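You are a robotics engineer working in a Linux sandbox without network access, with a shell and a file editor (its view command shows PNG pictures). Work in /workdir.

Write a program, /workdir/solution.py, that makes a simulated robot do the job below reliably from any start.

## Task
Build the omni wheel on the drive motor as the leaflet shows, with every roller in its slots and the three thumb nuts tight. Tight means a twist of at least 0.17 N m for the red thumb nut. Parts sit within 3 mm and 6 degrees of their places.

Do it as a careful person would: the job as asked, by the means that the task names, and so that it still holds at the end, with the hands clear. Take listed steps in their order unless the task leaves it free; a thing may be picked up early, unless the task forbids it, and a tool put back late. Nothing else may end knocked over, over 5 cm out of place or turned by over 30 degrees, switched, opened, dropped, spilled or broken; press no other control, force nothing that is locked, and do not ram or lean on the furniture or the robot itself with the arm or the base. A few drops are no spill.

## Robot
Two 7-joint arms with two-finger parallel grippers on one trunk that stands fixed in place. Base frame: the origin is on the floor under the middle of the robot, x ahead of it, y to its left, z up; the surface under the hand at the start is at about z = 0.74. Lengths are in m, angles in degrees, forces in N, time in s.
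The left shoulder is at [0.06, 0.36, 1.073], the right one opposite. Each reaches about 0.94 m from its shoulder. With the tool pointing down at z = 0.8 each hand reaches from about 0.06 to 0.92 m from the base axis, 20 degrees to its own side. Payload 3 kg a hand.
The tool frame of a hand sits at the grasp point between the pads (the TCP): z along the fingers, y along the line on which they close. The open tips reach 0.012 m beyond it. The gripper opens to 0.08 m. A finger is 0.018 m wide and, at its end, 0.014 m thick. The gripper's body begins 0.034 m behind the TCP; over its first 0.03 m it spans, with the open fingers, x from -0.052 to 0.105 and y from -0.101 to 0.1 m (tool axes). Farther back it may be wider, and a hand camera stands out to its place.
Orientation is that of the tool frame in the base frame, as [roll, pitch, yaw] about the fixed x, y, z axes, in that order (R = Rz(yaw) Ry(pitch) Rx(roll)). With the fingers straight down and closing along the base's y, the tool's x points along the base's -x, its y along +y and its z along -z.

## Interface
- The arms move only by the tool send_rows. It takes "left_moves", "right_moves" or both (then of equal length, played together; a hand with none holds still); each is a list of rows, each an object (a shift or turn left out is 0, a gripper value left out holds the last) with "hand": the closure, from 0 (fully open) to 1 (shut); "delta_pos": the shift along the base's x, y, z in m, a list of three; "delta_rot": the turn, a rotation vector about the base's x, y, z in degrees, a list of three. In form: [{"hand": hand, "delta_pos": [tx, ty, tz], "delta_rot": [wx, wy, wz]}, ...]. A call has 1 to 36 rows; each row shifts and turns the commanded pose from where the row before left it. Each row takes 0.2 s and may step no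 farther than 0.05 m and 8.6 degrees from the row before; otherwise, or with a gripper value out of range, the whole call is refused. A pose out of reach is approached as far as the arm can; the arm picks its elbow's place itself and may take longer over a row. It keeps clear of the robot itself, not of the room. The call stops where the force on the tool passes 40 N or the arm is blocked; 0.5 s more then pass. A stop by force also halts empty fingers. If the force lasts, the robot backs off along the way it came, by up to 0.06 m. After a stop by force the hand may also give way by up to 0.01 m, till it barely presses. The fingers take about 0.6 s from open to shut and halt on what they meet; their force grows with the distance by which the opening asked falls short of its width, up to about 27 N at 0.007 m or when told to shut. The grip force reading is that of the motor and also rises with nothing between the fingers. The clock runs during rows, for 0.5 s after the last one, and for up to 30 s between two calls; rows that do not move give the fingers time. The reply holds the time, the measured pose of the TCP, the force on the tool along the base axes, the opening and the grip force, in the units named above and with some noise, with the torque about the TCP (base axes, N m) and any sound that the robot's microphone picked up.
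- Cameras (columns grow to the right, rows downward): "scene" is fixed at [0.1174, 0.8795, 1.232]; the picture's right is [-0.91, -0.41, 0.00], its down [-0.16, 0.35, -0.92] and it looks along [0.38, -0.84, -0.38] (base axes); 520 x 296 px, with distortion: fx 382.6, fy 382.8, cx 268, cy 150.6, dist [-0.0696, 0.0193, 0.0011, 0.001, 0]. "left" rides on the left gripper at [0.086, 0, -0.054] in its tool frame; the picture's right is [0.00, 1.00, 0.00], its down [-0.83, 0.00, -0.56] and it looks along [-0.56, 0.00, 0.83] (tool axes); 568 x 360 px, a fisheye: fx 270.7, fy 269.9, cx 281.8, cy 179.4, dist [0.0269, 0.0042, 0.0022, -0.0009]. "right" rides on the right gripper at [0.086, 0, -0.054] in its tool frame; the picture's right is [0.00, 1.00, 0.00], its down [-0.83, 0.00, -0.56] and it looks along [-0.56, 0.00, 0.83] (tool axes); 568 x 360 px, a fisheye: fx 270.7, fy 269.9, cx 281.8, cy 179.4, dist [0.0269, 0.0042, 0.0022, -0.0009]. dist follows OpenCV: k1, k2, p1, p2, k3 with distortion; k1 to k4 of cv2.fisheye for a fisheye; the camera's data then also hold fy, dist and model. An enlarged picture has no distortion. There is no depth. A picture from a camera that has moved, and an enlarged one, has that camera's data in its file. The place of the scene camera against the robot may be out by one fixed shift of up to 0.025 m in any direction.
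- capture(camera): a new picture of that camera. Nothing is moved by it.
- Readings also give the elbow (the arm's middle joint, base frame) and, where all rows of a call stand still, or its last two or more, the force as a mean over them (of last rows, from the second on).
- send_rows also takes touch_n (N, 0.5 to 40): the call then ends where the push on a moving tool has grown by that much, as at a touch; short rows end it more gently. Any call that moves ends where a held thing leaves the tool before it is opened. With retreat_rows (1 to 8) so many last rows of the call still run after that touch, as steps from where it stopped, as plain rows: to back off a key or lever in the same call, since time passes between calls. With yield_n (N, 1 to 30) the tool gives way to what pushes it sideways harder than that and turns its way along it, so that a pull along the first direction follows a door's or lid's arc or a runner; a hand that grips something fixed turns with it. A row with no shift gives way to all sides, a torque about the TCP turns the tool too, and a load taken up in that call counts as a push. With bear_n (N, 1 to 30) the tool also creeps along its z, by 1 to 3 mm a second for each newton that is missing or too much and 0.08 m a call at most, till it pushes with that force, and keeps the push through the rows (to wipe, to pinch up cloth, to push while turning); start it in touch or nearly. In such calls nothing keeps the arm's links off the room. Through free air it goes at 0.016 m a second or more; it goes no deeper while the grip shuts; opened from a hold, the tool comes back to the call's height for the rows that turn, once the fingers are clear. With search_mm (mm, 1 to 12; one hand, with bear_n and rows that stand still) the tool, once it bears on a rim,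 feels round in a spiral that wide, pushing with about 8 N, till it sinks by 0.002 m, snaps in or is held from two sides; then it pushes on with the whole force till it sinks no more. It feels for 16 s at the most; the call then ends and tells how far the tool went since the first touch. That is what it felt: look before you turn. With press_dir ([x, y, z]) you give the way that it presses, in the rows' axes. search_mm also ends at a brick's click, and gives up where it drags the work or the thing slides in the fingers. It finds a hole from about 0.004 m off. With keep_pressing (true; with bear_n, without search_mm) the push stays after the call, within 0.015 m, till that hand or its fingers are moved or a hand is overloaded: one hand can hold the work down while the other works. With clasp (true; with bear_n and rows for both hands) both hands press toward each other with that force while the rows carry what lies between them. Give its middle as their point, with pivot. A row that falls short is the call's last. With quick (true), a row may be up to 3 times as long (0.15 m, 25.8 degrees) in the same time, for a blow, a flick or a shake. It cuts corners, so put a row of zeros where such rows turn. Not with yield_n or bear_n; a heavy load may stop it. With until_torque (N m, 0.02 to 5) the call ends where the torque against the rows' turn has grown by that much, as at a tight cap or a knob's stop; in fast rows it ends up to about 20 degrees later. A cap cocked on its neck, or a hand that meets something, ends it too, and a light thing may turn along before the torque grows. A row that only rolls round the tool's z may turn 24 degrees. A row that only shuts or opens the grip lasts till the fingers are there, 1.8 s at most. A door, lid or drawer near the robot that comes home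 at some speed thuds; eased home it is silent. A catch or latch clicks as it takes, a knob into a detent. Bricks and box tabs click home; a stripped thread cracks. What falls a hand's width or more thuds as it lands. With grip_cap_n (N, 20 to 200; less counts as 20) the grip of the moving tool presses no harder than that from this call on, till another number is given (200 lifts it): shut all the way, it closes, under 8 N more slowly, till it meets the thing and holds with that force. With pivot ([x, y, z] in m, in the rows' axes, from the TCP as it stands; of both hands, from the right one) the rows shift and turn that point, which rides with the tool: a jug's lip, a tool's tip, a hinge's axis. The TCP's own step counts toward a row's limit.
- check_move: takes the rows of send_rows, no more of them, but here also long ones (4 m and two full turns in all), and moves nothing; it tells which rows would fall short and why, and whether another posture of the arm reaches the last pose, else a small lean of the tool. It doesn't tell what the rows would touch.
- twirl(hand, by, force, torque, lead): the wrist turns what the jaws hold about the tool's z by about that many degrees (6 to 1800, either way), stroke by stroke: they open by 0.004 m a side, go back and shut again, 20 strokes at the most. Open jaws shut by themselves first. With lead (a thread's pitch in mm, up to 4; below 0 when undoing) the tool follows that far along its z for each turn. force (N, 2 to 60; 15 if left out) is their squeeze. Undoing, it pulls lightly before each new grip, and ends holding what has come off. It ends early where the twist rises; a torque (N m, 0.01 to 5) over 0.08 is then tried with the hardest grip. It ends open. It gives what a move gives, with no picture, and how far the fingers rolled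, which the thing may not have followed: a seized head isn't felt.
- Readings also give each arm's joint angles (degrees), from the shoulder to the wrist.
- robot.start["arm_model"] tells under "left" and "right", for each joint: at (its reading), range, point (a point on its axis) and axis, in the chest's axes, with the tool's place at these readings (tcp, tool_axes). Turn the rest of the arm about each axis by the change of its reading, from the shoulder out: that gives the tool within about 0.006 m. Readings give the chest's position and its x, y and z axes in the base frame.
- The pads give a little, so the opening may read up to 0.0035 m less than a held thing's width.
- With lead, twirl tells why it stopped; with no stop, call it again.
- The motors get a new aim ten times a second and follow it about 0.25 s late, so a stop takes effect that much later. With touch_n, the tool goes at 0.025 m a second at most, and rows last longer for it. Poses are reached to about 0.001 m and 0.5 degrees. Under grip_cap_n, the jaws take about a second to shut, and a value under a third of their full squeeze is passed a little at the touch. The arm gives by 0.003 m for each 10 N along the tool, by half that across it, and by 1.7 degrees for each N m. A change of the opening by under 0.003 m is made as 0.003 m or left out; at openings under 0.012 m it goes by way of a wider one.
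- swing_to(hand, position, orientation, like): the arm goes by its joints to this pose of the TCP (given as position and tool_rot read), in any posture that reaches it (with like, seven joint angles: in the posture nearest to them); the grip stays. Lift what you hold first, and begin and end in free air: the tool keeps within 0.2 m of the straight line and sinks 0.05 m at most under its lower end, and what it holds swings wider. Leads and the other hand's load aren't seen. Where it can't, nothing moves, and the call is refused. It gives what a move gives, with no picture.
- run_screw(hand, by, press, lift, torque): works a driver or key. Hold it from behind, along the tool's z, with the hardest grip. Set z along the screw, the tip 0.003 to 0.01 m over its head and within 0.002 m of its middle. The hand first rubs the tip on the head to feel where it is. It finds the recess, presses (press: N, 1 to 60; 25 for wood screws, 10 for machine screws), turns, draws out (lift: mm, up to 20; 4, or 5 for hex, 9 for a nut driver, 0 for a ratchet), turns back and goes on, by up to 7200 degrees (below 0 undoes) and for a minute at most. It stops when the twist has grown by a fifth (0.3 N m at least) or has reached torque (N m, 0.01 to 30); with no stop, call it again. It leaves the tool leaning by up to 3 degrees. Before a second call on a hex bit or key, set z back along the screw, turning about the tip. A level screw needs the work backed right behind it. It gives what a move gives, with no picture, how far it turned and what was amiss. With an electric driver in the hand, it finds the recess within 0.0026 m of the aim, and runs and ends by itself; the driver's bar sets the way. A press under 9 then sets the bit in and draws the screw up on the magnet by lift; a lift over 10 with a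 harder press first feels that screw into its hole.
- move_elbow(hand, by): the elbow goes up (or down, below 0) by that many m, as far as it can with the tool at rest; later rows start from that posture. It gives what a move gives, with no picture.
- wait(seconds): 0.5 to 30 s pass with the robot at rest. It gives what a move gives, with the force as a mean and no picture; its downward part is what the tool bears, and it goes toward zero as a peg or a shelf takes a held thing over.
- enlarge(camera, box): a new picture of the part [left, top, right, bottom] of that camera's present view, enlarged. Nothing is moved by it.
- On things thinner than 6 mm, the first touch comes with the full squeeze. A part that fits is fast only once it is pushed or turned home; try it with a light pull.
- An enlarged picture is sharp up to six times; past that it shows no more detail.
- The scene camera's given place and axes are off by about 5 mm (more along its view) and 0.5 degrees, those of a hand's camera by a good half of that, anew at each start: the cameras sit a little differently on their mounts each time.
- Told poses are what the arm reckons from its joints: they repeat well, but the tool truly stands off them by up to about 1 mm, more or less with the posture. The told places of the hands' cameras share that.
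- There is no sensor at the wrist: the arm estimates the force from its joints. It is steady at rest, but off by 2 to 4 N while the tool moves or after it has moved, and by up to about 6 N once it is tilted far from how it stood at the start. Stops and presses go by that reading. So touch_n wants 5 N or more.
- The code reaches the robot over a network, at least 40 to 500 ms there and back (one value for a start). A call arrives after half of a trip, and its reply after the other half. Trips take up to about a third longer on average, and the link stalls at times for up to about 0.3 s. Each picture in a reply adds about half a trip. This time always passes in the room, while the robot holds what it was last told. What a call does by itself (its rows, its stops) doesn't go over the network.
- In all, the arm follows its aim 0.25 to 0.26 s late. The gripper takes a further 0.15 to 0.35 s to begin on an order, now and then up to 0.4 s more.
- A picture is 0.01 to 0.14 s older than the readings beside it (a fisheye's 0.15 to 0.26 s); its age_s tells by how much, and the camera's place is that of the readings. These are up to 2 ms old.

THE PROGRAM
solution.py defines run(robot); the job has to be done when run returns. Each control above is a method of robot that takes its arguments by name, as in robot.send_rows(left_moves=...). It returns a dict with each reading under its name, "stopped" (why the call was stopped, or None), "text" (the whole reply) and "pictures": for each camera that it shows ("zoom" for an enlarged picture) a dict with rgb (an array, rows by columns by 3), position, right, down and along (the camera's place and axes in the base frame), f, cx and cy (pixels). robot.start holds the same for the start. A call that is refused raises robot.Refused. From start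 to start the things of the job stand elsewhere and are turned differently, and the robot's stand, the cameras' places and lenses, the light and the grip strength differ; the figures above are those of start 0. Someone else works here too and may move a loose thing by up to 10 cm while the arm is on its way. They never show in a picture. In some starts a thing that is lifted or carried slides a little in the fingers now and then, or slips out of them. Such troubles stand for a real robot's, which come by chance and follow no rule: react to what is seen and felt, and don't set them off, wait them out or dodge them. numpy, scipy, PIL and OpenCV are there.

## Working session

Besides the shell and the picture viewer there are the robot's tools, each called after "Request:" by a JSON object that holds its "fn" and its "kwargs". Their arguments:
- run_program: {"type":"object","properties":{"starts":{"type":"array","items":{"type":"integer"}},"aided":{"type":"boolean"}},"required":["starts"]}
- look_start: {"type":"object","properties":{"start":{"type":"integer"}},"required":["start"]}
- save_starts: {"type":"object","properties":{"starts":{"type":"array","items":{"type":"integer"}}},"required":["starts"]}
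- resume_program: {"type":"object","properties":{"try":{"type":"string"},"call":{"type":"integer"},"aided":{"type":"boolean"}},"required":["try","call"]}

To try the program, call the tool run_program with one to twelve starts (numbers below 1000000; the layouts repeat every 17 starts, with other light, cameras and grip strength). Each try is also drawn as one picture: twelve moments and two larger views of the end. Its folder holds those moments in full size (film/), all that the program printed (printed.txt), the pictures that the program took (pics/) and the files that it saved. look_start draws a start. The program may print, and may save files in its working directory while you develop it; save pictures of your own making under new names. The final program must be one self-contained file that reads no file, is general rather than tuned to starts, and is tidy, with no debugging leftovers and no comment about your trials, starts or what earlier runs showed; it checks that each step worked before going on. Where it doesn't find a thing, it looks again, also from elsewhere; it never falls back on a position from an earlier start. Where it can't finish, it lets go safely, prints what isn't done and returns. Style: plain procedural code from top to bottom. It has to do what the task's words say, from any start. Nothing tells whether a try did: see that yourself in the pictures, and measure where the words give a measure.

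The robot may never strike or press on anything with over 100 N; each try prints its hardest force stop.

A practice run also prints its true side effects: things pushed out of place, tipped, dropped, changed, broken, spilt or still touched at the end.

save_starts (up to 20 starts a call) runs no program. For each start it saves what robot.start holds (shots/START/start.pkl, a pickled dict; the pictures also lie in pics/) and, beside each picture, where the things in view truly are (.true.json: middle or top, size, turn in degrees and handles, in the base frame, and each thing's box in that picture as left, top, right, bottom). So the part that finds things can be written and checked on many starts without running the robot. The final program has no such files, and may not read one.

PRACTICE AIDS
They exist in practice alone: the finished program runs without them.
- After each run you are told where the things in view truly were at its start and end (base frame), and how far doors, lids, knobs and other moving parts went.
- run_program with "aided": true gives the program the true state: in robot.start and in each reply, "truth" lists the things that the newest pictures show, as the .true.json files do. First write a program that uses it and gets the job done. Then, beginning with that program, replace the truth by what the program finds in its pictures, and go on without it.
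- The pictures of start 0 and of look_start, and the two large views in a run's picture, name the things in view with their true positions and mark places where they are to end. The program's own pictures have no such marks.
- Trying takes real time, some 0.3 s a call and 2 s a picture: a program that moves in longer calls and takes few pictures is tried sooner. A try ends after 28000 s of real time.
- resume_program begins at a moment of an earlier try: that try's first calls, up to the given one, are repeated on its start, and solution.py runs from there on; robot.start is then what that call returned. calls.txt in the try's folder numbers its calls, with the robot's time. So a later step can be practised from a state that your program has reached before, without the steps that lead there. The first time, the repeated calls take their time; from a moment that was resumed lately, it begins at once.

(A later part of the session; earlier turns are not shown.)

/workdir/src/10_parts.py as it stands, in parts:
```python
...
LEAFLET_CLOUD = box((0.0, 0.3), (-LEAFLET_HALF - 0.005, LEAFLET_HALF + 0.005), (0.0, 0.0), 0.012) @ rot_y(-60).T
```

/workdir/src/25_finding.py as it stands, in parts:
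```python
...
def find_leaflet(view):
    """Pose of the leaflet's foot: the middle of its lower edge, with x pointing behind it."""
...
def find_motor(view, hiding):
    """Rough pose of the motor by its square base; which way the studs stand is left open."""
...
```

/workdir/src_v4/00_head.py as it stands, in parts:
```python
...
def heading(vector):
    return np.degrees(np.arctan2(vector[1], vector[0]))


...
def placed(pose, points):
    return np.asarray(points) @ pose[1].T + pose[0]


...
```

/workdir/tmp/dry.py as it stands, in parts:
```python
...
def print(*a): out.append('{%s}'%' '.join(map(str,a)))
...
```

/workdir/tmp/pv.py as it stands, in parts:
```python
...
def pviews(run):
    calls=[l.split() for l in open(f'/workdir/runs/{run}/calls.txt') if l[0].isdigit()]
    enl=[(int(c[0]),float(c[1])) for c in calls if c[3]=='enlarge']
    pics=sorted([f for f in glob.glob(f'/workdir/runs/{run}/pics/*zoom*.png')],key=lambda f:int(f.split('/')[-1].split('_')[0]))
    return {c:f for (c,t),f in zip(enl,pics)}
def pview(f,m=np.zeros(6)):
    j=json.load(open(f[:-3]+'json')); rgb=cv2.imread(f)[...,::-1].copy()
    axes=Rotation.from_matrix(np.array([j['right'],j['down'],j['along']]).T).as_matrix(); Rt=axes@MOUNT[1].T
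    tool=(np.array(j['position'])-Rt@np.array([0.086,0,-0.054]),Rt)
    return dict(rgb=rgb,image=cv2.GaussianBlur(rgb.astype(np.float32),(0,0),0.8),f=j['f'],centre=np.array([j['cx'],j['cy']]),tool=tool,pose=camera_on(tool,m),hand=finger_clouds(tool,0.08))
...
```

```bash
cd /workdir && cat src/70_steps.py
```

```text
# ---------------------------------------------------------------- the wheel

NUT_STARTED = 0.1422
NUT_TWISTS = (0.23, 0.19)


def wheel_parts():
    """The parts in the leaflet's order, with their places in the motor's frame. Like parts share a step."""
    z = FLANGE_TOP
    steps = [(BUSH, [((z + BUSH_HEIGHT) * UP, np.eye(3))])]
    for shape in (GREY, ORANGE, WHITE, RING):
        z += shape["height"]
        steps.append((shape, [(z * UP, np.eye(3))]))
        if shape is GREY or shape is ORANGE:
            steps.append((ROLLER, [(ROLLER_CIRCLE * direction(angle) + (z - POCKET_SINK) * UP, rot_z(angle + 90) @ rot_y(90))
                                   for angle in shape["gaps_at"] + 60 * np.arange(6)]))
    steps.append((NUT, [(stud + NUT_STARTED * UP, np.eye(3)) for stud in STUDS]))
    return [{"shape": shape, "pose": pose, "step": step, "on": False, "turned": False, "tightened": 0}
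            for step, (shape, poses) in enumerate(steps) for pose in poses]


def next_parts():
    """The parts of the first step that is not complete."""
    missing = [part for part in state["parts"] if not part["on"]]
    return [part for part in missing if part["step"] == missing[0]["step"]]


def top_plate():
    """The uppermost plate or ring on the motor, or else the motor itself."""
    bare = {"shape": MOTOR, "pose": (np.zeros(3), np.eye(3)), "step": -1}
    return ([bare] + [part for part in mounted() if is_flat(part["shape"])])[-1]


def shift_motor(part, pose):
    """Takes the motor to stand where a part of it is seen at this pose."""
    state["motor"] = (np.r_[pose[0][:2], TABLE], rot_z(heading((pose[1] @ part["pose"][1].T)[:, 0])))


def track(view, hiding=()):
    """Follows the motor, which may slide on the table, by its uppermost plate. Tells whether that is in its place."""
    plate = top_plate()
    guess = seat_of(plate)
    covers = fixed_clouds()[1 + len(MOTOR_CLOUDS):] if plate["shape"] is MOTOR else standing_over(guess[0][2])
    pose, quality = fit_closely(view, plate["shape"], guess, (0.002, 0.001, 0.4, 1.5), 0.003, covers + list(hiding))
    found = quality > 0.55 and abs(pose[0][2] - guess[0][2]) < 0.003
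    if found:
        shift_motor(plate, pose)
    return found


def inspect(view, part):
    """Whether a part is seen in its place, and its pose if it is seen there or near."""
    shape, seat = part["shape"], seat_of(part)
    pose, quality = refit(view, shape, seat, (0.002, 0.003, 3, 3), 0.004)
    if quality < 0.58:
        return False, None
    sideways, height, lean = shape["play"]
    ray = (seat[0] - view["pose"][0]) / np.linalg.norm(seat[0] - view["pose"][0])
    tilt = np.degrees(np.cross(seat[1][:, 2], pose[1][:, 2]))
    seated = (np.linalg.norm(np.cross(pose[0] - seat[0], ray)) < sideways and pose[0][2] - seat[0][2] < height
              and np.linalg.norm(tilt) < lean and abs(tilt @ ray) < 2.5)
    return seated, no_lower(view, pose, seat[0][2])


def check_wheel(hands=HANDS):
    """Finds the motor anew and sees which of the small parts over its uppermost plate are in their places."""
    plate = top_plate()
    unsure = [part for part in state["parts"] if part["step"] == plate["step"] + 1 and not is_flat(part["shape"])]
    yaws, sightings = np.arange(-180, 180, 30), []
    for _ in range(3):
        centre = state["motor"][0] + max(FLANGE_TOP, plate["pose"][0][2]) * UP
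        view, hand = look_down(centre, 0.2, 0.09, hands, yaws)
        yaws = yaws[np.abs(wrap(yaws - heading(-view["tool"][1][:, 0]))) > 40]
        if not track(view):
            wide = look_down(centre, 0.38, 0.2, (hand,))[0]
            score, pose = match_pose(wide, plate["shape"], seat_of(plate), np.arange(-28, 29, 2))
            if score > 0.3:
                shift_motor(plate, pose)
            continue
        sightings = [(part, *inspect(view, part)) for part in unsure]
        for part, seated, _ in sightings:
            if seated:
                record(part, True)
        unsure = [part for part, seated, pose in sightings if not seated and (pose or part["on"])]
        if not unsure:
            state["doubt"] = False
            return
    if not sightings:
        raise Trouble("the motor was not found again")
    for part, seated, pose in sightings:
        if not seated and not part["turned"]:
            record(part, False, pose)
    state["doubt"] = False
    raise Trouble("a %s is not in its place" % unsure[0]["shape"]["name"])


def record(part, seated, pose=None):
    """Notes that a part is in its place, or that it is loose at a pose near it, or that it is not there."""
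    part["on"] = seated
    for thing in astray(part):
        forget(thing)
    if pose and not seated:
        state["things"].append({"shape": part["shape"], "pose": pose})


def lower(hand, seat, entry):
    """Brings the load down onto its seat, which it begins to enter this far above, as far as the hand has room."""
    load = state["load"][hand]
    move(hand, raised(tool_at(seat, load["held"]), entry + 0.016), 0.012)
    measure_load(hand)
    goal = tool_at(seat, load["held"])
    least, most = load["shape"]["drop"]
    drop = release_height(goal, load["way"]["gap"], obstacles(), least, most + 0.004)
    if not np.isfinite(drop):
        raise Trouble("the hand has no room to put the %s on" % load["shape"]["name"])
    if not feel(hand, raised(goal, entry + 0.004)):
        settle(hand, raised(goal, entry + 0.004))
    for size in (0.0, 0.0012, 0.002, 0.002):
        if size:
            wiggle(hand, seat[0], size)
        feel(hand, raised(goal, drop))
        check_load(hand)
        short = tool(hand)[0][2] - goal[0][2] - drop
        if short < 0.002:
            return
    if short > 0.0035:
        raise Trouble("the %s does not go down" % load["shape"]["name"])


def press_home(hand, pose):
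    """Works a plate that hangs on the rollers' ends down, with the open fingers on either side of its hub."""
    travel_to_any([(pose[0] + 0.05 * UP, rot_z(heading(pose[1][:, 0]) + angle) @ DOWN) for angle in range(30, 360, 60)], (hand,))
    set_fingers(hand, 0.072)
    goal = (np.r_[pose[0][:2], pose[0][2] + FINGERTIP - 0.009], tool(hand)[1])
    for size in (0.001, 0.002):
        feel(hand, goal)
        wiggle(hand, pose[0], size)
    feel(hand, goal)
    move(hand, raised(tool(hand), 0.1))


def put_on(hand, parts):
    """Mounts the load as one of these like parts and sees that it is in its place."""
    load = state["load"][hand]
    shape = load["shape"]
    load["tries"] -= 1
    parts = [part for part in parts if not astray(part)] or parts
    _, seat, number = best_seat(hand, shape, load["way"], [seat_of(part) for part in parts], obstacles())
    if not seat:
        raise Trouble("no way was found to mount the %s" % shape["name"])
    part, place = parts[number], compose(inverse(state["motor"]), seat)
    entry = 0.016 if shape is ROLLER else STUD_TOP + shape["height"] - place[0][2]
    travel(hand, raised(tool_at(seat, load["way"]["held"]), max(entry + 0.035, STUD_TOP + 0.04 - place[0][2])))
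    state["doubt"] = True
    below = [] if is_flat(shape) else [placed(seat_of(top_plate()), 0.8 * top_plate()["shape"]["cloud"])]
    view = measure_load(hand, below)
    if below and not track(view, [placed(compose(view["tool"], load["held"]), shape["cloud"])]):
        raise Trouble("the motor is not where it was")
    seat = compose(state["motor"], place)
    lower(hand, seat, entry)
    let_go(hand, seat)
    seated, pose = inspect(look(hand, around(shape, seat)), part)
    record(part, seated, pose or seat)
    if not seated:
        raise Trouble("the %s is not seen in its place" % shape["name"])
    state["doubt"] = False


def seat_plate(part):
    """Looks again at a plate that was not seen in its place, and presses it home if it hangs."""
    for _ in range(3):
        view, hand = look_down(seat_of(part)[0], 0.2, 0.09)
        seated, pose = inspect(view, part)
        if pose:
            record(part, seated, pose)
        if seated or (pose and part["shape"] is GREY):
            break
        if pose:
            press_home(hand, pose)
        else:
            state["failed"].append(state["aim"])
    state["doubt"] = False


def grip_nut(hand, nut):
    """Turns the open hand back, sees where the nut is and takes hold of it."""
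    roll(hand, 100 - side(hand) * (joint_angles(hand)[6] + 45), 23.9)
    guess = seat_of(nut)
    pose, quality = fit_closely(look(hand, around(NUT, guess)), NUT, guess, (0.003, 0.003, 1, 8), 0.003)
    if quality < 0.65:
        raise Trouble("the nut is not seen on its stud")
    state["motor"] = (state["motor"][0] + (pose[0] - guess[0]) * [1, 1, 0], state["motor"][1])
    nut["pose"] = (np.r_[nut["pose"][0][:2], pose[0][2] - TABLE], nut["pose"][1])
    grip = (pose[0], rot_z(heading(-tool(hand)[1][:, 0])) @ DOWN)
    if feel(hand, grip) if tool(hand)[0][2] - pose[0][2] > 0.005 else move(hand, grip):
        raise Trouble("the fingers met something over the nut")
    if abs(set_fingers(hand, 0.0) - 0.0235) > 0.003:
        raise Trouble("the fingers did not close on the nut")


def tighten(nut):
    """Screws a nut down stroke by stroke, until two strokes in a row meet the twist at once.

    Every stroke goes on as far as the grip holds. A grip that keeps slipping is asked for the smaller twist.
    """
    hand = travel_to_any([(seat_of(nut)[0] + 0.045 * UP, rot_z(yaw) @ DOWN) for yaw in range(-180, 180, 30)])
    set_fingers(hand, NUT_GAP)
    state["doubt"] = True
    firm = 0
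    for stroke in range(28):
        try:
            grip_nut(hand, nut)
            nut["turned"] = True
            if nut["pose"][0][2] > top_plate()["pose"][0][2] + NUT_HEIGHT + 0.0013:
                roll(hand, -190, 23.9, 0.001)
            else:
                firm = firm + 1 if roll(hand, -42, 6, until_torque=NUT_TWISTS[stroke >= 20]) else 0
                roll(hand, -140, 15, until_torque=0.4)
        finally:
            set_fingers(hand, NUT_GAP)
        if firm == 2:
            nut["tightened"] += 1
            state["doubt"] = False
            move(hand, raised(tool(hand), 0.06), 0.012)
            return
    raise Trouble("the nut does not get tight")


# ---------------------------------------------------------------- the job

def fetch(parts):
    """Picks up one of these like parts, or else a thing that has to be moved aside first.

    No nut is put on while another is missing: that one may lie on the wheel, where the turning fingers would meet it.
    """
    shape = parts[0]["shape"]
    needed = len(parts) if shape is NUT else 1
    if len(loose(shape)) < needed or sum(lacking(other) for other in SHAPES) > state["unfound"]:
        search()
    if len(loose(shape)) < needed:
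        state["doubt"] = True
        raise Trouble("a %s is missing" % shape["name"])
    choice = next(filter(None, choices(parts)), None)
    if not choice:
        state["doubt"] = True
        for thing in loose(shape)[:3]:
            take_note(look_down(thing["pose"][0], 0.3, 0.15)[0])
        raise Trouble("no hand can take the %s" % shape["name"])
    if choice["tries"] > 0 and is_flat(shape) and not on_wheel(choice["pose"]):
        check_wheel((choice["hand"],))
    pick(choice)


def advance():
    """Does the next piece of work; tells whether the job is done."""
    parts = next_parts()
    holders = [hand for hand in HANDS if state["load"][hand]]
    slack = [part for part in mounted() if part["shape"] is NUT and part["tightened"] < (1 if parts else 2)]
    covered = parts and is_flat(parts[0]["shape"]) and astray(parts[0])
    if len(state["calibrated"]) < 2:
        if not state["calibrated"] or state["failed"]:
            find_motor_and_leaflet()
        calibrate("left" if state["calibrated"] else "right")
    elif holders and state["load"][holders[0]]["tries"] > 0:
        put_on(holders[0], parts)
    elif holders:
        set_aside(holders[0])
    elif state["doubt"] and covered:
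        seat_plate(parts[0])
    elif state["doubt"]:
        check_wheel()
    elif slack:
        tighten(slack[0])
    elif parts:
        fetch(parts)
    else:
        check_wheel()
        return True
    return False


def recover(trouble):
    """Remembers which aim failed, sees what the hands still hold and lifts them clear."""
    print("Trying again:", trouble)
    state["failed"].append(state["aim"])
    state["trouble at"] = tool(state["aim"][0])[0]
    for hand in HANDS:
        load = state["load"][hand]
        if load and opening(hand) < load["width"] - 0.004:
            state["load"][hand] = None
        rise(hand)


def withdraw():
    """Sets down what the hands still hold and takes them away from the work."""
    for hand in HANDS:
        for _ in range(4):
            try:
                if state["load"][hand]:
                    set_aside(hand)
                park(hand)
                break
            except Trouble as trouble:
                recover(trouble)


def build():
    """Works on until the job is done or many attempts in a row have brought nothing; tells whether it is done."""
    best = 0
    while state["idle"] < 45:
        try:
            if advance():
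                return True
        except Trouble as trouble:
            recover(trouble)
        progress = len(state["calibrated"]) + sum(part["on"] + part["tightened"] for part in state["parts"])
        state["idle"] += 1
        if progress > best:
            best, state["idle"], state["failed"] = progress, 0, []
    return False


def run(robot):
    state.update({"robot": robot, "reading": robot.start, "mount": {hand: np.zeros(6) for hand in HANDS}, "calibrated": [],
                  "motor": None, "leaflet": None, "parts": wheel_parts(), "things": [], "bare": [], "unfound": 0,
                  "load": {hand: None for hand in HANDS}, "doubt": False, "failed": [], "idle": 0, "trouble at": None})
    state["aim"] = ("right", tool("right"))
    rows = [{"delta_pos": [0.0, 0.0, 0.04]}] * 4
    command("send_rows", left_moves=rows, right_moves=rows)
    done = build()
    withdraw()
    if done:
        print("The wheel is built and its three nuts are tight.")
    else:
        undone = [part["shape"]["name"] + (" (not tight)" if part["on"] else "") for part in state["parts"]
                  if not part["on"] or (part["shape"] is NUT and not part["tightened"])]
        print("Not done:", ", ".join(undone) or "the last check of the wheel")
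```

```bash
cd /workdir && cat src/10_parts.py src/20_vision.py; cat tmp/fing.py; cat tmp/pv.py
```

```text
# ---------------------------------------------------------------- the parts

TABLE = 0.74
BOLT_CIRCLE = 0.029
HUB_RADIUS = 0.044
STAR_RADIUS = 0.0745
GAP_HALF = 0.01975
ROLLER_CIRCLE = 0.0625
ROLLER_RADIUS = 0.0125
ROLLER_HALF = 0.019
AXLE_RADIUS = 0.003
AXLE_HALF = 0.027
POCKET_SINK = 0.0035
BASE_HALF = 0.0641
BASE_TOP = 0.0089
BODY_RADIUS = 0.0399
FLANGE_TOP = 0.0658
SHAFT_TOP = 0.108
STUD_TOP = 0.131
NUT_RADIUS = 0.0125
NUT_HEIGHT = 0.016
BUSH_RADIUS = 0.0124
BUSH_HEIGHT = 0.044
LEAFLET_HALF = 0.21
STUDS = [BOLT_CIRCLE * direction(120 * k) for k in range(3)]

# A shape is a dict. outline(eye): the edges that an eye at this place in the shape's frame sees. cloud: points on its hull.
# height: that of its frame over the table. sway: how far it may lean there. rests: the ways in which it may lie, the
# usual one first, each as the height of its frame and the turns that it may have.


def stacked(pieces):
    return tuple(np.vstack(part) for part in zip(*pieces))


def rim(radius, z, count, centre=(0.0, 0.0), outward=1.0):
    """Outline of a level circle: points, normals and tangents."""
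    normals = circle(1.0, 0.0, count)
    return circle(radius, z, count, centre), outward * normals, np.cross(UP, normals)


def line(start, end, z, count):
    """Outline of a level straight edge that has the solid on its left."""
    start, end = np.r_[start, z], np.r_[end, z]
    tangent = (end - start) / np.linalg.norm(end - start)
    points = start + (np.arange(count)[:, None] + 0.5) / count * (end - start)
    return points, np.tile(np.cross(tangent, UP), (count, 1)), np.tile(tangent, (count, 1))


def turned(piece, angle):
    return tuple(part @ rot_z(angle).T for part in piece)


def chosen(piece, keep):
    return tuple(part[keep] for part in piece)


def facing_away(piece, eye):
    """The top edges whose side walls the eye does not see."""
    return chosen(piece, np.sum(piece[1] * (eye - piece[0]), 1) < 0)


def not_behind(piece, eye, radius, top, centre=(0.0, 0.0)):
    """The points that an upright cylinder does not hide from the eye."""
    start, ray = piece[0][:, :2] - centre[:2], eye - piece[0]
    share = np.clip(-np.sum(start * ray[:, :2], 1) / (np.sum(ray[:, :2] ** 2, 1) + 1e-12),
                    0, np.maximum(0, (top - piece[0][:, 2]) / ray[:, 2]))
    return chosen(piece, np.linalg.norm(start + share[:, None] * ray[:, :2], axis=1) > radius)


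def lathe(profile, eye, step, centre=(0.0, 0.0)):
    """Silhouette of a convex body turned about z; the profile lists (radius, z) from below."""
    profile = np.array(profile, float)
    offset = np.r_[centre[:2], 0.0]
    eye = eye - offset
    far, bearing = max(1e-6, np.hypot(eye[0], eye[1])), np.arctan2(eye[1], eye[0])
    edges = np.diff(profile, axis=0)
    lengths = np.linalg.norm(edges, axis=1)
    faces = np.c_[edges[:, 1], -edges[:, 0]] / lengths[:, None]
    pieces = [(np.zeros((0, 3)),) * 3]
    for (r, z), edge, length, (out, up) in zip(profile, edges, lengths, faces):
        cosine = (r - up * (eye[2] - z) / out) / far if out > 1e-6 else 2.0
        if abs(cosine) < 0.98:
            count = max(1, round(length / step))
            stations = np.array([r, z]) + (np.arange(count)[:, None] + 0.5) / count * edge
            for angle in (bearing + np.arccos(cosine), bearing - np.arccos(cosine)):
                radial = np.array([np.cos(angle), np.sin(angle), 0.0])
                pieces.append((stations[:, :1] * radial + stations[:, 1:] * UP + offset,
                               np.tile(out * radial + up * UP, (count, 1)),
                               np.tile(edge[0] * radial + edge[1] * UP, (count, 1)) / length))
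    for (r, z), below, above in zip(profile[1:-1], faces[:-1], faces[1:]):
        points, radial, tangents = rim(r, z, max(12, round(2 * np.pi * r / step)))
        front = [np.sum((out * radial + up * UP) * (eye - points), 1) > 0 for out, up in (below, above)]
        normals = (below[0] + above[0]) * radial + (below[1] + above[1]) * UP
        pieces.append(chosen((points + offset, normals, tangents), front[0] != front[1]))
    return stacked(pieces)


def drum(radius, bottom, top, centre=(0.0, 0.0)):
    """Points on the top and the two rims of an upright cylinder."""
    rings = [(r, top) for r in np.arange(radius, 0, -0.008)] + [(radius, bottom)]
    return np.vstack([circle(r, z, max(8, round(r * 1200)), centre) for r, z in rings])


def tipped(lean, period=360):
    return [rot_z(angle) @ rot_y(lean) for angle in range(0, period, 10)]


def bolt_holes(radius):
    return stacked([rim(radius, 0.0, 14, BOLT_CIRCLE * direction(60 * k), -1.0) for k in range(6)])


def star_plate(colour, thickness, gaps_at):
    """A star plate. Its frame lies in the top face with x through a bolt hole; gaps_at is the angle of a gap."""
    holes = stacked([bolt_holes(0.0037), rim(0.013, 0.0, 30, outward=-1.0)])
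    sector = stacked([chosen(rim(HUB_RADIUS, 0.0, 90), np.abs(wrap(np.arange(90) * 4.0)) < 22),
                      line((0.044, GAP_HALF), (0.057, GAP_HALF), 0.0, 6),
                      line((0.057, -GAP_HALF), (0.044, -GAP_HALF), 0.0, 6),
                      turned(line((STAR_RADIUS, -0.011), (STAR_RADIUS, 0.011), 0.0, 9), 30)])
    outer = stacked([turned(sector, gaps_at + 60 * k) for k in range(6)])
    return {"name": colour + " star plate", "colour": colour, "height": thickness, "radius": STAR_RADIUS, "gaps_at": gaps_at,
            "edges": stacked([holes, outer]), "outline": lambda eye: stacked([holes, facing_away(outer, eye)]),
            "cloud": drum(STAR_RADIUS + 0.001, -thickness, 0.0), "sway": 2}


def motor_outline(eye):
    """The motor's frame lies on the table, with x through a stud."""
    foot = rim(BODY_RADIUS, BASE_TOP, 60)
    pieces = [not_behind(stacked([facing_away(BASE_EDGES, eye), BASE_SCREWS]), eye, BODY_RADIUS + 0.004, FLANGE_TOP),
              chosen(foot, np.sum(foot[1] * (eye - foot[0]), 1) > 0.02), rim(0.03815, FLANGE_TOP, 60),
              lathe([(0.008, FLANGE_TOP + 0.002), (0.008, SHAFT_TOP - 0.002)], eye, 0.003), rim(0.00655, SHAFT_TOP, 24)]
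    for stud in STUDS:
        pieces += [lathe([(0.0029, FLANGE_TOP + 0.002), (0.003, STUD_TOP - 0.002)], eye, 0.003, stud),
                   rim(0.002, STUD_TOP, 12, stud)]
    return stacked(pieces)


def nut_outline(eye, sharp=False):
    """The nut's frame lies in its top face. In a sharp picture that face's rim is clearer than the knurled side."""
    head, above = lathe(NUT_HEAD, eye, 0.001), eye[2] / np.linalg.norm(eye)
    if above > 0.25:
        return stacked([rim(0.0115, 0.0, 60) if sharp else head, rim(0.00335, 0.0, 24, outward=-1.0)])
    if above > -0.5:
        return stacked([head, lathe(NUT_BOSS, eye, 0.001)])
    return stacked([head, rim(0.0068, -NUT_HEIGHT, 44), rim(0.0042, -NUT_HEIGHT, 28, outward=-1.0)])


BASE_EDGES = stacked([turned(line((BASE_HALF, -0.06), (BASE_HALF, 0.06), BASE_TOP, 30), 90 * k) for k in range(4)])
BASE_SCREWS = stacked([turned(rim(0.00335, BASE_TOP + 0.001, 12, (0.04485, 0.04485)), 90 * k) for k in range(4)])
MOTOR = {"name": "drive motor", "outline": motor_outline,
         "cloud": np.vstack([circle(0.08, 0.0, 12), circle(0.023, STUD_TOP, 12)])}
GREY = star_plate("grey", 0.012, 0)
ORANGE = star_plate("orange", 0.028, 30)
WHITE = star_plate("white", 0.008, 30)
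RING_EDGES = stacked([bolt_holes(0.00373), rim(0.0186, 0.0, 40, outward=-1.0), rim(0.0387, 0.0, 80)])
RING = {"name": "clamp ring", "colour": "metal", "height": 0.007, "radius": 0.039, "sway": 2, "cloud": drum(0.039, -0.007, 0.0),
        "edges": RING_EDGES, "outline": lambda eye: RING_EDGES}
BARREL = ([(0.0088, -ROLLER_HALF)] + [(ROLLER_RADIUS - 6.7 * z * z, z) for z in np.linspace(-0.0177, 0.0177, 9)]
          + [(0.0088, ROLLER_HALF)])
BARREL_CLOUD = np.vstack([circle(r, z, 16) for r, z in BARREL])
ROLLER = {"name": "blue roller", "colour": "blue", "tint": (-0.7, 0.0, 0.7), "height": ROLLER_RADIUS, "sway": 2,
          "rests": [(ROLLER_RADIUS, tipped(90, 180)), (ROLLER_HALF, [np.eye(3)])], "body": [BARREL_CLOUD], "bore": AXLE_RADIUS,
          "outline": lambda eye: lathe([(0, -ROLLER_HALF)] + BARREL + [(0, ROLLER_HALF)], eye, 0.001),
          "cloud": np.vstack([BARREL_CLOUD, drum(AXLE_RADIUS, -AXLE_HALF, AXLE_HALF)])}
NUT_HEAD = [(0, -0.01), (0.0116, -0.01), (0.0122, -0.009), (0.0122, -0.001), (0.0115, 0.0), (0, 0.0)]
NUT_BOSS = [(0, -NUT_HEIGHT), (0.0066, -NUT_HEIGHT), (0.007, 0.0004 - NUT_HEIGHT), (0.007, -0.0105)]
NUT = {"name": "red thumb nut", "colour": "red", "height": NUT_HEIGHT, "sway": 2, "bore": 0.003,
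       "outline": nut_outline, "sharp outline": lambda eye: nut_outline(eye, True),
       "rests": [(NUT_HEIGHT, [np.eye(3)]), (0.0, [rot_x(180)])]
       + [(z, tipped(lean)[k:k + 12]) for z, lean in ((0.0158, 49), (0.0122, 90)) for k in (0, 12, 24)],
       "body": [drum(NUT_RADIUS, -0.01, 0.0), drum(0.007, -NUT_HEIGHT, -0.01)],
       "cloud": drum(NUT_RADIUS, -NUT_HEIGHT, 0.0)}
BUSH_WALL = [(0, -BUSH_HEIGHT), (0.0118, -BUSH_HEIGHT), (BUSH_RADIUS, 0.0006 - BUSH_HEIGHT), (BUSH_RADIUS, -0.0006),
             (0.0118, 0.0), (0, 0.0)]
BUSH_BORE = rim(0.00833, 0.0, 36, outward=-1.0)
BUSH_CLOUD = drum(BUSH_RADIUS, -BUSH_HEIGHT, 0.0)
BUSH = {"name": "brass bush", "colour": "brass", "height": BUSH_HEIGHT, "sway": 0.5, "bore": 0.009,
        "rests": [(BUSH_HEIGHT, [np.eye(3)]), (BUSH_RADIUS, tipped(90, 180))],
        "outline": lambda eye: stacked([lathe(BUSH_WALL, eye, 0.0015)] + [BUSH_BORE] * int(eye[2] > 0.06)),
        "body": [BUSH_CLOUD], "cloud": BUSH_CLOUD}
LEAFLET_CLOUD = box((0.0, 0.3), (-LEAFLET_HALF - 0.005, LEAFLET_HALF + 0.005), (0.0, 0.0), 0.012) @ rot_y(-60).T


# ---------------------------------------------------------------- fitting outlines to pictures

def project(view, points):
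    local = (np.asarray(points) - view["pose"][0]) @ view["pose"][1]
    return view["centre"] + view["f"] * local[..., :2] / np.maximum(local[..., 2:], 1e-3)


def on_plane(view, pixels, z):
    """Where the rays through these pixels meet a level plane."""
    flat = (np.asarray(pixels, float) - view["centre"]) / view["f"]
    rays = np.concatenate([flat, np.ones_like(flat[..., :1])], -1) @ view["pose"][1].T
    return view["pose"][0] + rays * (z - view["pose"][0][2]) / np.minimum(rays[..., 2:], -0.05)


def no_lower(view, pose, z):
    """A pose drawn up along its line of sight if it lies lower than it can: one picture tells distances least well."""
    return on_plane(view, project(view, pose[0]), max(pose[0][2], z)), pose[1]


def sample(image, pixels):
    pixels = np.asarray(pixels, np.float32)
    grid = pixels if pixels.ndim == 3 else pixels[None]
    values = cv2.remap(image, grid[..., 0], grid[..., 1], cv2.INTER_LINEAR, borderMode=cv2.BORDER_CONSTANT)
    return values if pixels.ndim == 3 else values[0]


def silhouette(view, cloud):
    return cv2.convexHull(np.round(np.clip(project(view, cloud), -4000, 4000)).astype(np.int32))


def unhidden(view, clouds):
    """Mask of the pixels that neither the hand nor one of these convex clouds covers."""
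    mask = np.zeros(view["image"].shape[:2], np.uint8)
    mask[3:-3, 3:-3] = 1
    for cloud in list(clouds) + view["hand"]:
        if ((cloud - view["pose"][0]) @ view["pose"][1][:, 2]).min() > 0.005:
            cv2.fillConvexPoly(mask, silhouette(view, cloud), 0)
    return cv2.erode(mask, np.ones((5, 5), np.uint8))


def find_edges(view, points, normals, tangents, reach, tint):
    """For each outline point the nearest strong edge across it: pixel, unit normal and whether one was found.

    With a tint (weights of red, green and blue) only edges count at which that tint fades outward.
    """
    pixels = project(view, points)
    along = project(view, points + 1e-4 * tangents) - pixels
    along /= np.linalg.norm(along, axis=1, keepdims=True) + 1e-12
    across = np.c_[along[:, 1], -along[:, 0]]
    across *= np.where(np.sum(across * (project(view, points + 1e-4 * normals) - pixels), 1) < 0, -1, 1)[:, None]
    steps = np.arange(-reach - 1, reach + 1.01, 0.5)
    lines = pixels[:, None] + steps[None, :, None] * across[:, None]
    profile = sum(sample(view["image"], lines + k * along[:, None]) for k in (-1.5, 0, 1.5)) / 3
    slope = profile[:, 3:] - profile[:, :-3]
    steps = (steps[3:] + steps[:-3]) / 2
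    strength = np.linalg.norm(slope, axis=2) if tint is None else np.maximum(-slope @ np.array(tint), 0)
    middle = strength[:, 1:-1]
    peaks = (middle >= strength[:, :-2]) & (middle > strength[:, 2:]) & (middle > 3.0)
    score = np.where(peaks, np.sqrt(middle) * np.exp(-0.5 * (steps[1:-1] / reach) ** 2), 0)
    best, rows = score.argmax(1) + 1, np.arange(len(points))
    a, b, c = strength[rows, best - 1], strength[rows, best], strength[rows, best + 1]
    offset = steps[best] + np.clip(0.25 * (a - c) / np.minimum(a - 2 * b + c, -1e-6), -0.25, 0.25)
    return pixels + offset[:, None] * across, across, score.max(1) > 0


def visible_outline(view, shape, pose, mask):
    outline = (pixels_per_metre(view, pose[0]) > 5000 and shape.get("sharp outline")) or shape["outline"]
    points, normals, tangents = outline(placed(inverse(pose), view["pose"][0]))
    if len(points):
        seen = sample(mask, project(view, placed(pose, points))) > 0
        points, normals, tangents = points[seen], normals[seen], tangents[seen]
    return points, normals, tangents


def match_outline(view, shape, pose, mask, reach):
    """Outline points of the shape with the edges found for them, and how many were looked for."""
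    points, normals, tangents = visible_outline(view, shape, pose, mask)
    if len(points) < 12:
        return np.zeros((0, 3)), np.zeros((0, 2)), np.zeros((0, 2)), 1
    pixels, across, found = find_edges(view, placed(pose, points), normals @ pose[1].T, tangents @ pose[1].T,
                                       np.ceil(reach), shape.get("tint"))
    return points[found], pixels[found], across[found], len(points)


def misfit(view, pose, match):
    points, pixels, across, _ = match
    return np.sum((project(view, placed(pose, points)) - pixels) * across, 1)


def pixels_per_metre(view, point):
    return view["f"] / max(0.02, (point - view["pose"][0]) @ view["pose"][1][:, 2])


def softened(errors):
    """Residuals whose squares grow slowly for outliers."""
    return np.sign(errors) * np.sqrt(np.log1p(errors ** 2))


def spans(view, point, reach):
    """Shrinking distances in pixels within which to look for edges."""
    density = pixels_per_metre(view, point)
    last = max(2.0, 0.0004 * density)
    return np.r_[np.geomspace(max(last, reach * density), last, 5), last]


def agreement(view, pose, match, span):
    return np.sum(np.abs(misfit(view, pose, match)) < 0.45 * span) / match[3]


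def evidence(view, shape, pose, quality):
    """Outline points that speak for a pose less those that speak against it: a measure for rival ways to lie."""
    return (2 * quality - 1) * len(shape["outline"](placed(inverse(pose), view["pose"][0]))[0])


def fit(view, shape, guess, spread, reach=0.003, hiding=()):
    """Pose of a shape from its edges, and the share of its outline that agrees with the picture.

    spread: how far the guess may be off, as (sideways, in height, in lean, in heading).
    """
    sideways, height, lean, head = spread
    scale = np.array([sideways, sideways, height, np.radians(lean), np.radians(lean), np.radians(head)])
    mask = unhidden(view, hiding)

    def moved(x):
        return guess[0] + x[:3] * scale[:3], turn(x[3:] * scale[3:]) @ guess[1]

    def cost(x):
        return np.r_[softened(4 * misfit(view, moved(x), match) / span), x]

    x = np.zeros(6)
    for span in spans(view, guess[0], reach):
        match = match_outline(view, shape, moved(x), mask, span)
        x = least_squares(cost, x, method="lm", max_nfev=60).x
    return moved(x), agreement(view, moved(x), match, span)


def fit_closely(view, shape, guess, spread, reach, hiding=()):
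    """A fit that starts anew from other distances and reaches until the outline agrees."""
    eye = view["pose"][0]
    best = fit(view, shape, guess, spread, reach, hiding)
    ray = (best[0][0] - eye) / np.linalg.norm(best[0][0] - eye)
    nearest = eye + ray * ((guess[0] - eye) @ ray)
    starts = [(nearest + depth * ray, 0.0008) for depth in (0.0, 0.004, -0.004)] + [(guess[0], reach / 3), (guess[0], 2 * reach)]
    for position, span in starts:
        if best[1] < 0.95:
            best = max(best, fit(view, shape, (position, guess[1]), spread, span, hiding), key=lambda result: result[1])
    return best


exec(open('/workdir/tmp/pv.py').read())
import re,os
def finger_shape(width):
    half=width/2; pieces=[]
    for sign in (-1,1):
        ys=sign*(half+np.linspace(0.003,0.0132,20)); pieces.append((np.c_[np.full(20,0.009),ys,np.full(20,0.009)],np.tile(UP,(20,1)),np.tile([0,1.,0],(20,1))))
        zs=np.linspace(-0.003,0.0075,20); pieces.append((np.c_[np.full(20,0.009),np.full(20,sign*(half+0.0142)),zs],np.tile([0,sign,0.],(20,1)),np.tile(UP,(20,1))))
    e=stacked(pieces); return {'outline':lambda eye:e}
def offset(v,width):
    v=dict(v,hand=[],pose=compose(inverse(v['tool']),v['pose']))
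    pose,q=fit_closely(v,finger_shape(width),(np.zeros(3),np.eye(3)),(0.003,0.003,0.01,0.01),0.003)
    return pose[0]*1000,q
exec(open('/workdir/tmp/common.py').read())
def pviews(run):
    calls=[l.split() for l in open(f'/workdir/runs/{run}/calls.txt') if l[0].isdigit()]
    enl=[(int(c[0]),float(c[1])) for c in calls if c[3]=='enlarge']
    pics=sorted([f for f in glob.glob(f'/workdir/runs/{run}/pics/*zoom*.png')],key=lambda f:int(f.split('/')[-1].split('_')[0]))
    return {c:f for (c,t),f in zip(enl,pics)}
def pview(f,m=np.zeros(6)):
    j=json.load(open(f[:-3]+'json')); rgb=cv2.imread(f)[...,::-1].copy()
    axes=Rotation.from_matrix(np.array([j['right'],j['down'],j['along']]).T).as_matrix(); Rt=axes@MOUNT[1].T
    tool=(np.array(j['position'])-Rt@np.array([0.086,0,-0.054]),Rt)
    return dict(rgb=rgb,image=cv2.GaussianBlur(rgb.astype(np.float32),(0,0),0.8),f=j['f'],centre=np.array([j['cx'],j['cy']]),tool=tool,pose=camera_on(tool,m),hand=finger_clouds(tool,0.08))
def pcal(run,which):
    P=pviews(run); cs=sorted(P)
    v0=pview(P[cs[0]]); leaflet=find_leaflet(v0); motor=find_motor(v0,[placed(leaflet,LEAFLET_CLOUD)])
    out={}
    for hand,idx in (('right',cs[1:5]),('left',cs[5:9])):
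        views=[pview(P[c]) for c in idx]
        options = [[match_pose(view, MOTOR, motor, (angle - 2, angle, angle + 2)) for view in views] for angle in (0, 90, 180, 270)]
        best = max(options, key=lambda option: sum(score for score, _ in option))
        poses = [fit(view, MOTOR, guess, (0.003, 0.005, 0.4, 2))[0] for view, (_, guess) in zip(views, best)]
        correction, motor, quality = solve_mount(views, poses)
        print(run,hand,correction[:3]*1000,np.degrees(correction[3:]),motor[0]*1000,'q %.2f'%quality); out[hand]=correction
    return out
```

```bash
cd /workdir && cat runs/030_start110/printed.txt | uniq -c | head -30; tail -40 runs/030_start110/calls.txt | cut -c1-260; ls runs/030_start110; cat tmp/pc.py
```

```text
      1 Trying again: the grey star plate is not where it was
      1 Trying again: the left arm has no clear way
     52 Trying again: the right arm has no clear way
      1 Not done: blue roller, blue roller, white star plate, clamp ring, red thumb nut, red thumb nut, red thumb nut
450 734.4 s send_rows
451 735.8 s wait
452 736.1 s enlarge
453 738.0 s send_rows
454 739.8 s send_rows
455 741.2 s send_rows
456 742.7 s send_rows
457 744.3 s send_rows
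458 745.6 s wait
459 746.0 s enlarge
460 750.2 s swing_to
461 751.2 s send_rows
462 752.5 s wait
463 752.9 s enlarge
464 755.1 s send_rows
465 756.5 s wait
466 756.8 s enlarge
467 759.7 s send_rows
468 761.6 s send_rows
469 763.0 s send_rows
470 764.7 s send_rows
471 767.5 s swing_to
472 768.8 s wait
473 769.2 s enlarge
474 771.1 s send_rows
475 772.5 s wait
476 772.9 s enlarge
477 774.8 s send_rows
478 775.8 s send_rows
479 776.8 s send_rows
480 777.8 s send_rows
481 779.7 s send_rows
482 781.1 s send_rows
483 782.5 s send_rows
484 784.0 s send_rows
485 785.3 s wait
486 785.6 s enlarge
487 809.4 s swing_to
488 812.6 s swing_to
489 814.3 s swing_to
calls.txt
film
film.png
pics
printed.txt
solution.py
# pc.py run t0 t1 size cols : contact sheet of the program's pictures between two robot times
import sys,glob,json,cv2,numpy as np
run,t0,t1,size,cols=sys.argv[1],float(sys.argv[2]),float(sys.argv[3]),int(sys.argv[4]),int(sys.argv[5])
calls=[l.split() for l in open(f'/workdir/runs/{run}/calls.txt') if l[0].isdigit()]
enl=[(int(c[0]),float(c[1])) for c in calls if c[3]=='enlarge']
pics=sorted([f for f in glob.glob(f'/workdir/runs/{run}/pics/*zoom*.png')],key=lambda f:int(f.split('/')[-1].split('_')[0]))
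print(len(enl),len(pics))
ims=[]
for (c,t),f in zip(enl,pics):
    if t0<=t<=t1:
        im=cv2.resize(cv2.imread(f),(size,size),interpolation=cv2.INTER_AREA); j=json.load(open(f[:-3]+'json'))
        cv2.putText(im,f'c{c} {t:.0f}s {f.split("/")[-1][:4]}',(3,13),0,0.45,(0,255,255),1); cv2.putText(im,str([round(1000*x) for x in j['position']]),(3,size-5),0,0.42,(0,255,255),1); ims.append(im)
while len(ims)%cols: ims.append(np.zeros_like(ims[0]))
cv2.imwrite('/workdir/tmp/m1.png',np.vstack([np.hstack(ims[i:i+cols]) for i in range(0,len(ims),cols)]))
```

```bash
cd /workdir && python3 tmp/pc.py 030_start110 700 820 300 5; python3 - <<'E'
exec(open('/workdir/tmp/pv.py').read())
P=pviews('030_start110')
for c in sorted(P)[-6:]:
    v=pview(P[c]); print(c,np.round(v['tool'][0]*1000,1),np.round(Rotation.from_matrix(v['tool'][1]).as_euler('xyz',degrees=True),1))
E
```

```text
87 87
459 [386.9  68.6 949.8] [-179.7    0.1 -122.4]
463 [ 227.7 -102.7  873.1] [-179.6  -18.   -85.8]
466 [ 225.6 -127.1  801.6] [179.6 -18.4 -85.7]
473 [449.7 166.9 927.9] [ 179.9   -0.  -122.7]
476 [450.3 168.3 892.9] [ 179.9   -0.1 -122.8]
486 [450.1 170.2 946.9] [ 179.3   -0.2 -123.2]
```

View /workdir/tmp/m1.png

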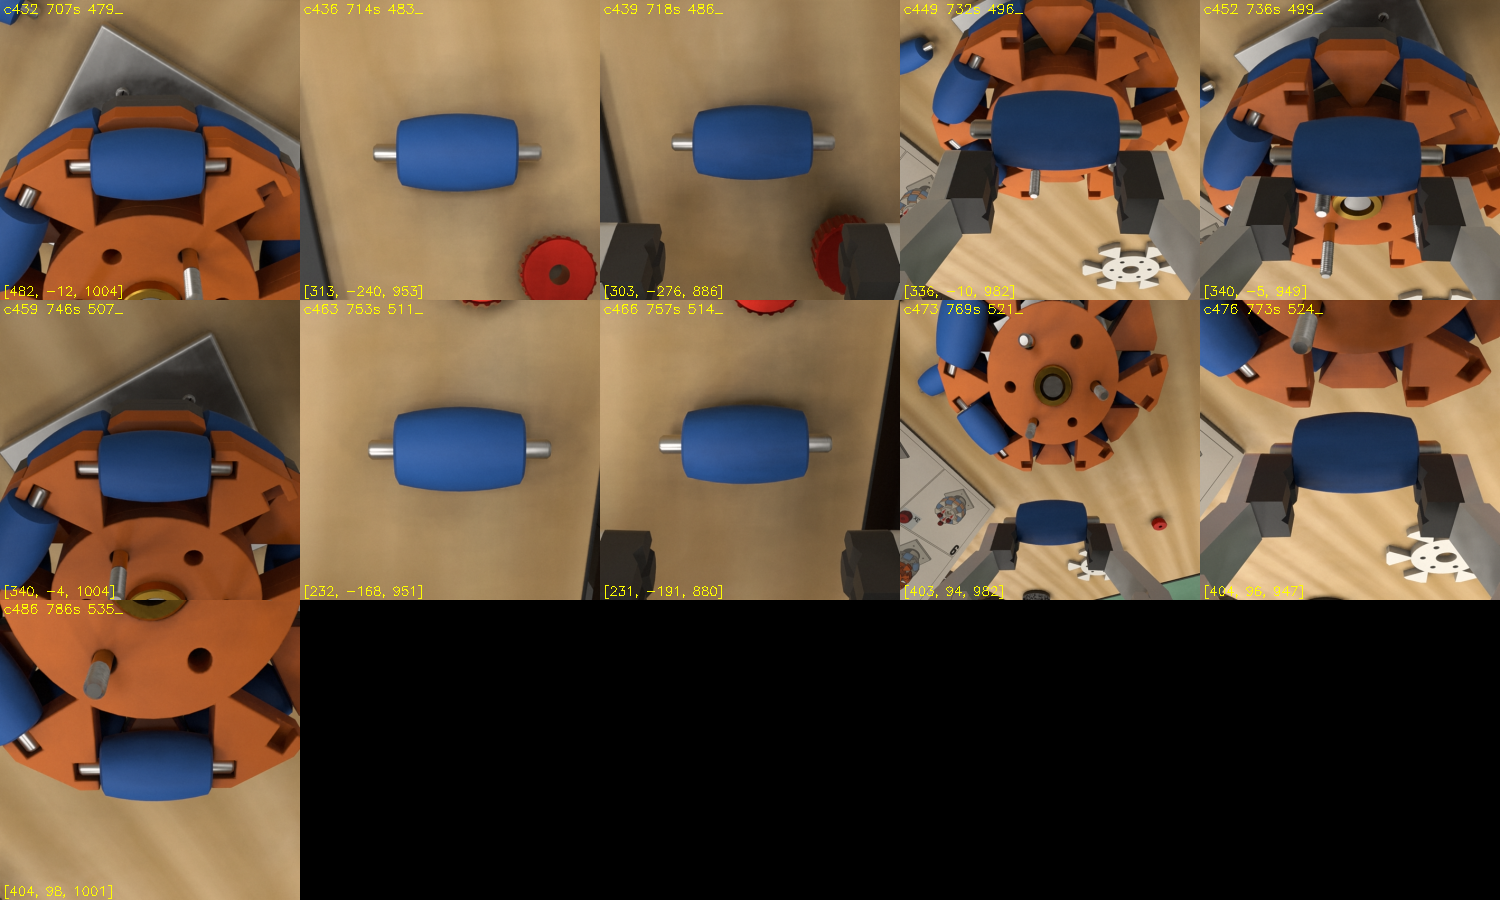

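View /workdir/runs/030_start110/film.png

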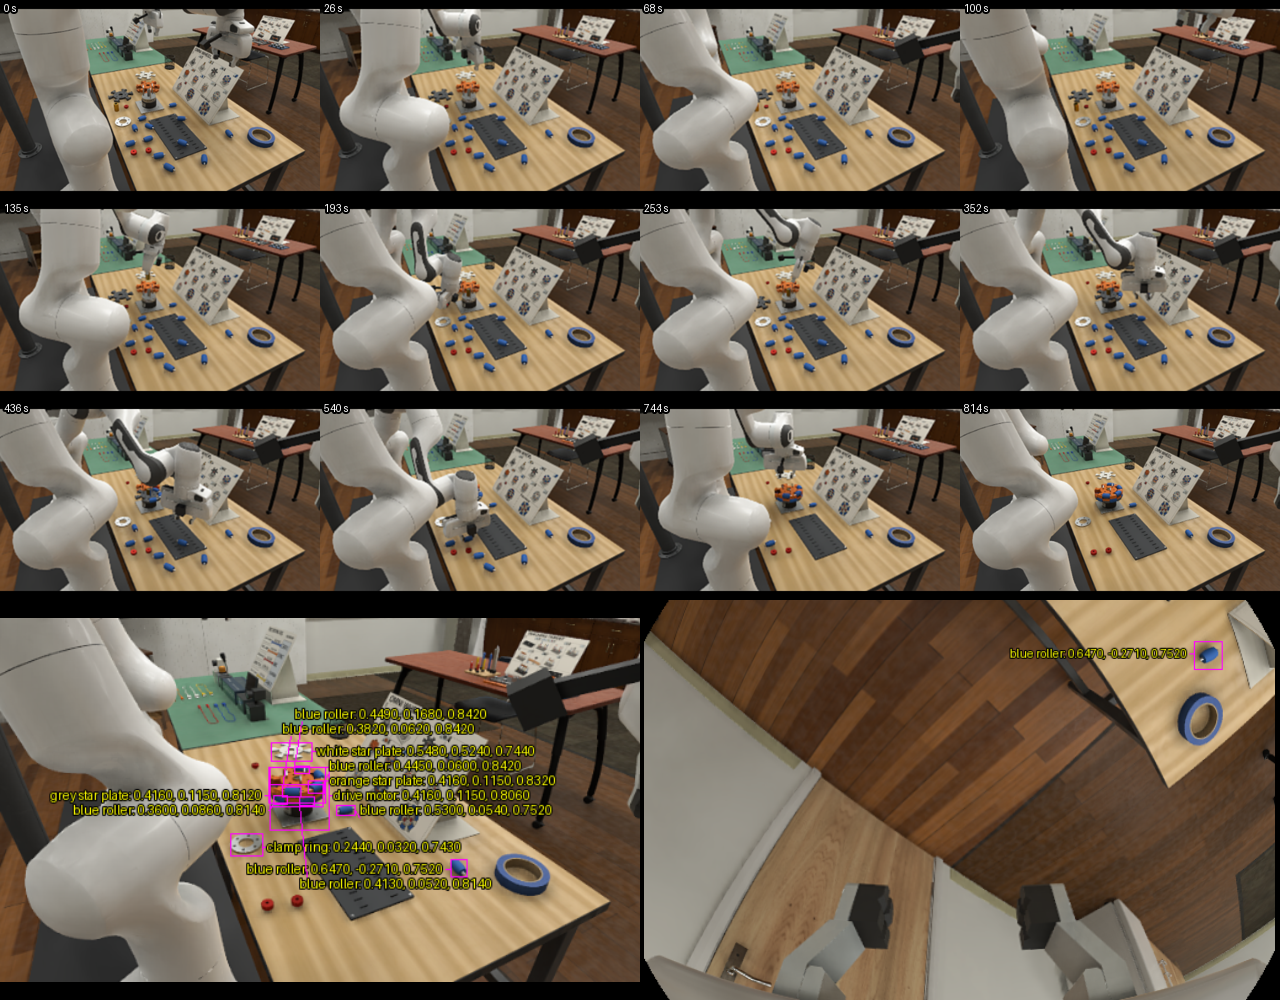

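```bash
cd /workdir && cat tmp/common.py; ls shots | tr '\n' ' '; cat > tmp/r110.py <<'E'
exec(open('/workdir/tmp/pv.py').read())
import pickle
run='030_start110'
P=pviews(run); cs=sorted(P)
v0=pview(P[cs[0]]); leaflet=find_leaflet(v0); motor=find_motor(v0,[placed(leaflet,LEAFLET_CLOUD)])
print(leaflet[0],heading(leaflet[1][:,0]),motor[0],heading(motor[1][:,0]))
pickle.dump((leaflet,motor),open('/workdir/tmp/l110.pkl','wb'))
E
python3 tmp/r110.py
```

```text
import glob,pickle,json,sys
src=''.join(open(f).read() for f in sorted(glob.glob('/workdir/src/*.py')))
exec(compile(src,'sol','exec'))
np.set_printoptions(precision=2,suppress=True,linewidth=200)
MR=np.array([[0,1,0],[-0.8265,0,-0.563],[-0.563,0,0.8265]]).T; _U,_,_V=np.linalg.svd(MR);MR=_U@_V
def oldview(d,m=np.zeros(6)):
    A=np.array([d['right'],d['down'],d['along']]).T; U,_,V=np.linalg.svd(A); Rt=U@V@MR.T
    tool=(d['tool'][0],Rt); m=np.array(m,float)
    return dict(rgb=d['rgb'],image=cv2.GaussianBlur(d['rgb'].astype(np.float32),(0,0),0.8),f=d['f'],centre=np.array([d['cx'],d['cy']]),tool=tool,
       pose=compose(tool,(np.array([0.086,0,-0.0547])+m[:3]/1000,turn(np.radians(m[3:]))@MR)),hand=[])
def overlay(view,pts,sc=1,im=None,col=(255,0,255)):
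    if im is None: im=cv2.resize(view['rgb'],None,fx=sc,fy=sc,interpolation=cv2.INTER_CUBIC)
    for q in project(view,pts): cv2.circle(im,tuple(np.round(np.clip(q+0.5,-999,2999)*sc*16-8).astype(int).tolist()),12,col,-1,cv2.LINE_AA,4)
    return im
def save(ims,name='m1',cols=3):
    ims=list(ims)
    while len(ims)%cols: ims.append(np.zeros_like(ims[0]))
    cv2.imwrite(f'/workdir/tmp/{name}.png',np.vstack([np.hstack(ims[i:i+cols]) for i in range(0,len(ims),cols)])[...,::-1])
def truth(s): 
    return json.load(open(f'/workdir/shots/{s}/pics/000_left.true.json'))['things']

def loadview(run,n,mount=None):
    d=pickle.load(open(f'/workdir/runs/{run}/v{n:03d}.pkl','rb')); d['rgb']=d['image']=d['image'] if d['image'].ndim==3 else cv2.imdecode(d['image'],1); d['n']=n; d['image']=d['image'].astype(np.float32)
    if not d['hand']: d['hand']=finger_clouds(d['tool'],d['opening'])
    if mount is not None: d['pose']=camera_on(d['tool'],mount)
    return d
def runtruth(run): return pickle.load(open(f'/workdir/runs/{run}/truth.pkl','rb'))
S9=[1,2,3,6,9,10,11,12,13,14]
0 1 10 11 12 13 14 15 16 2 3 4 5 6 7 8 9 [0.62 0.05 0.74] -3.0000000000000004 [0.41 0.12 0.74] 87.0
```

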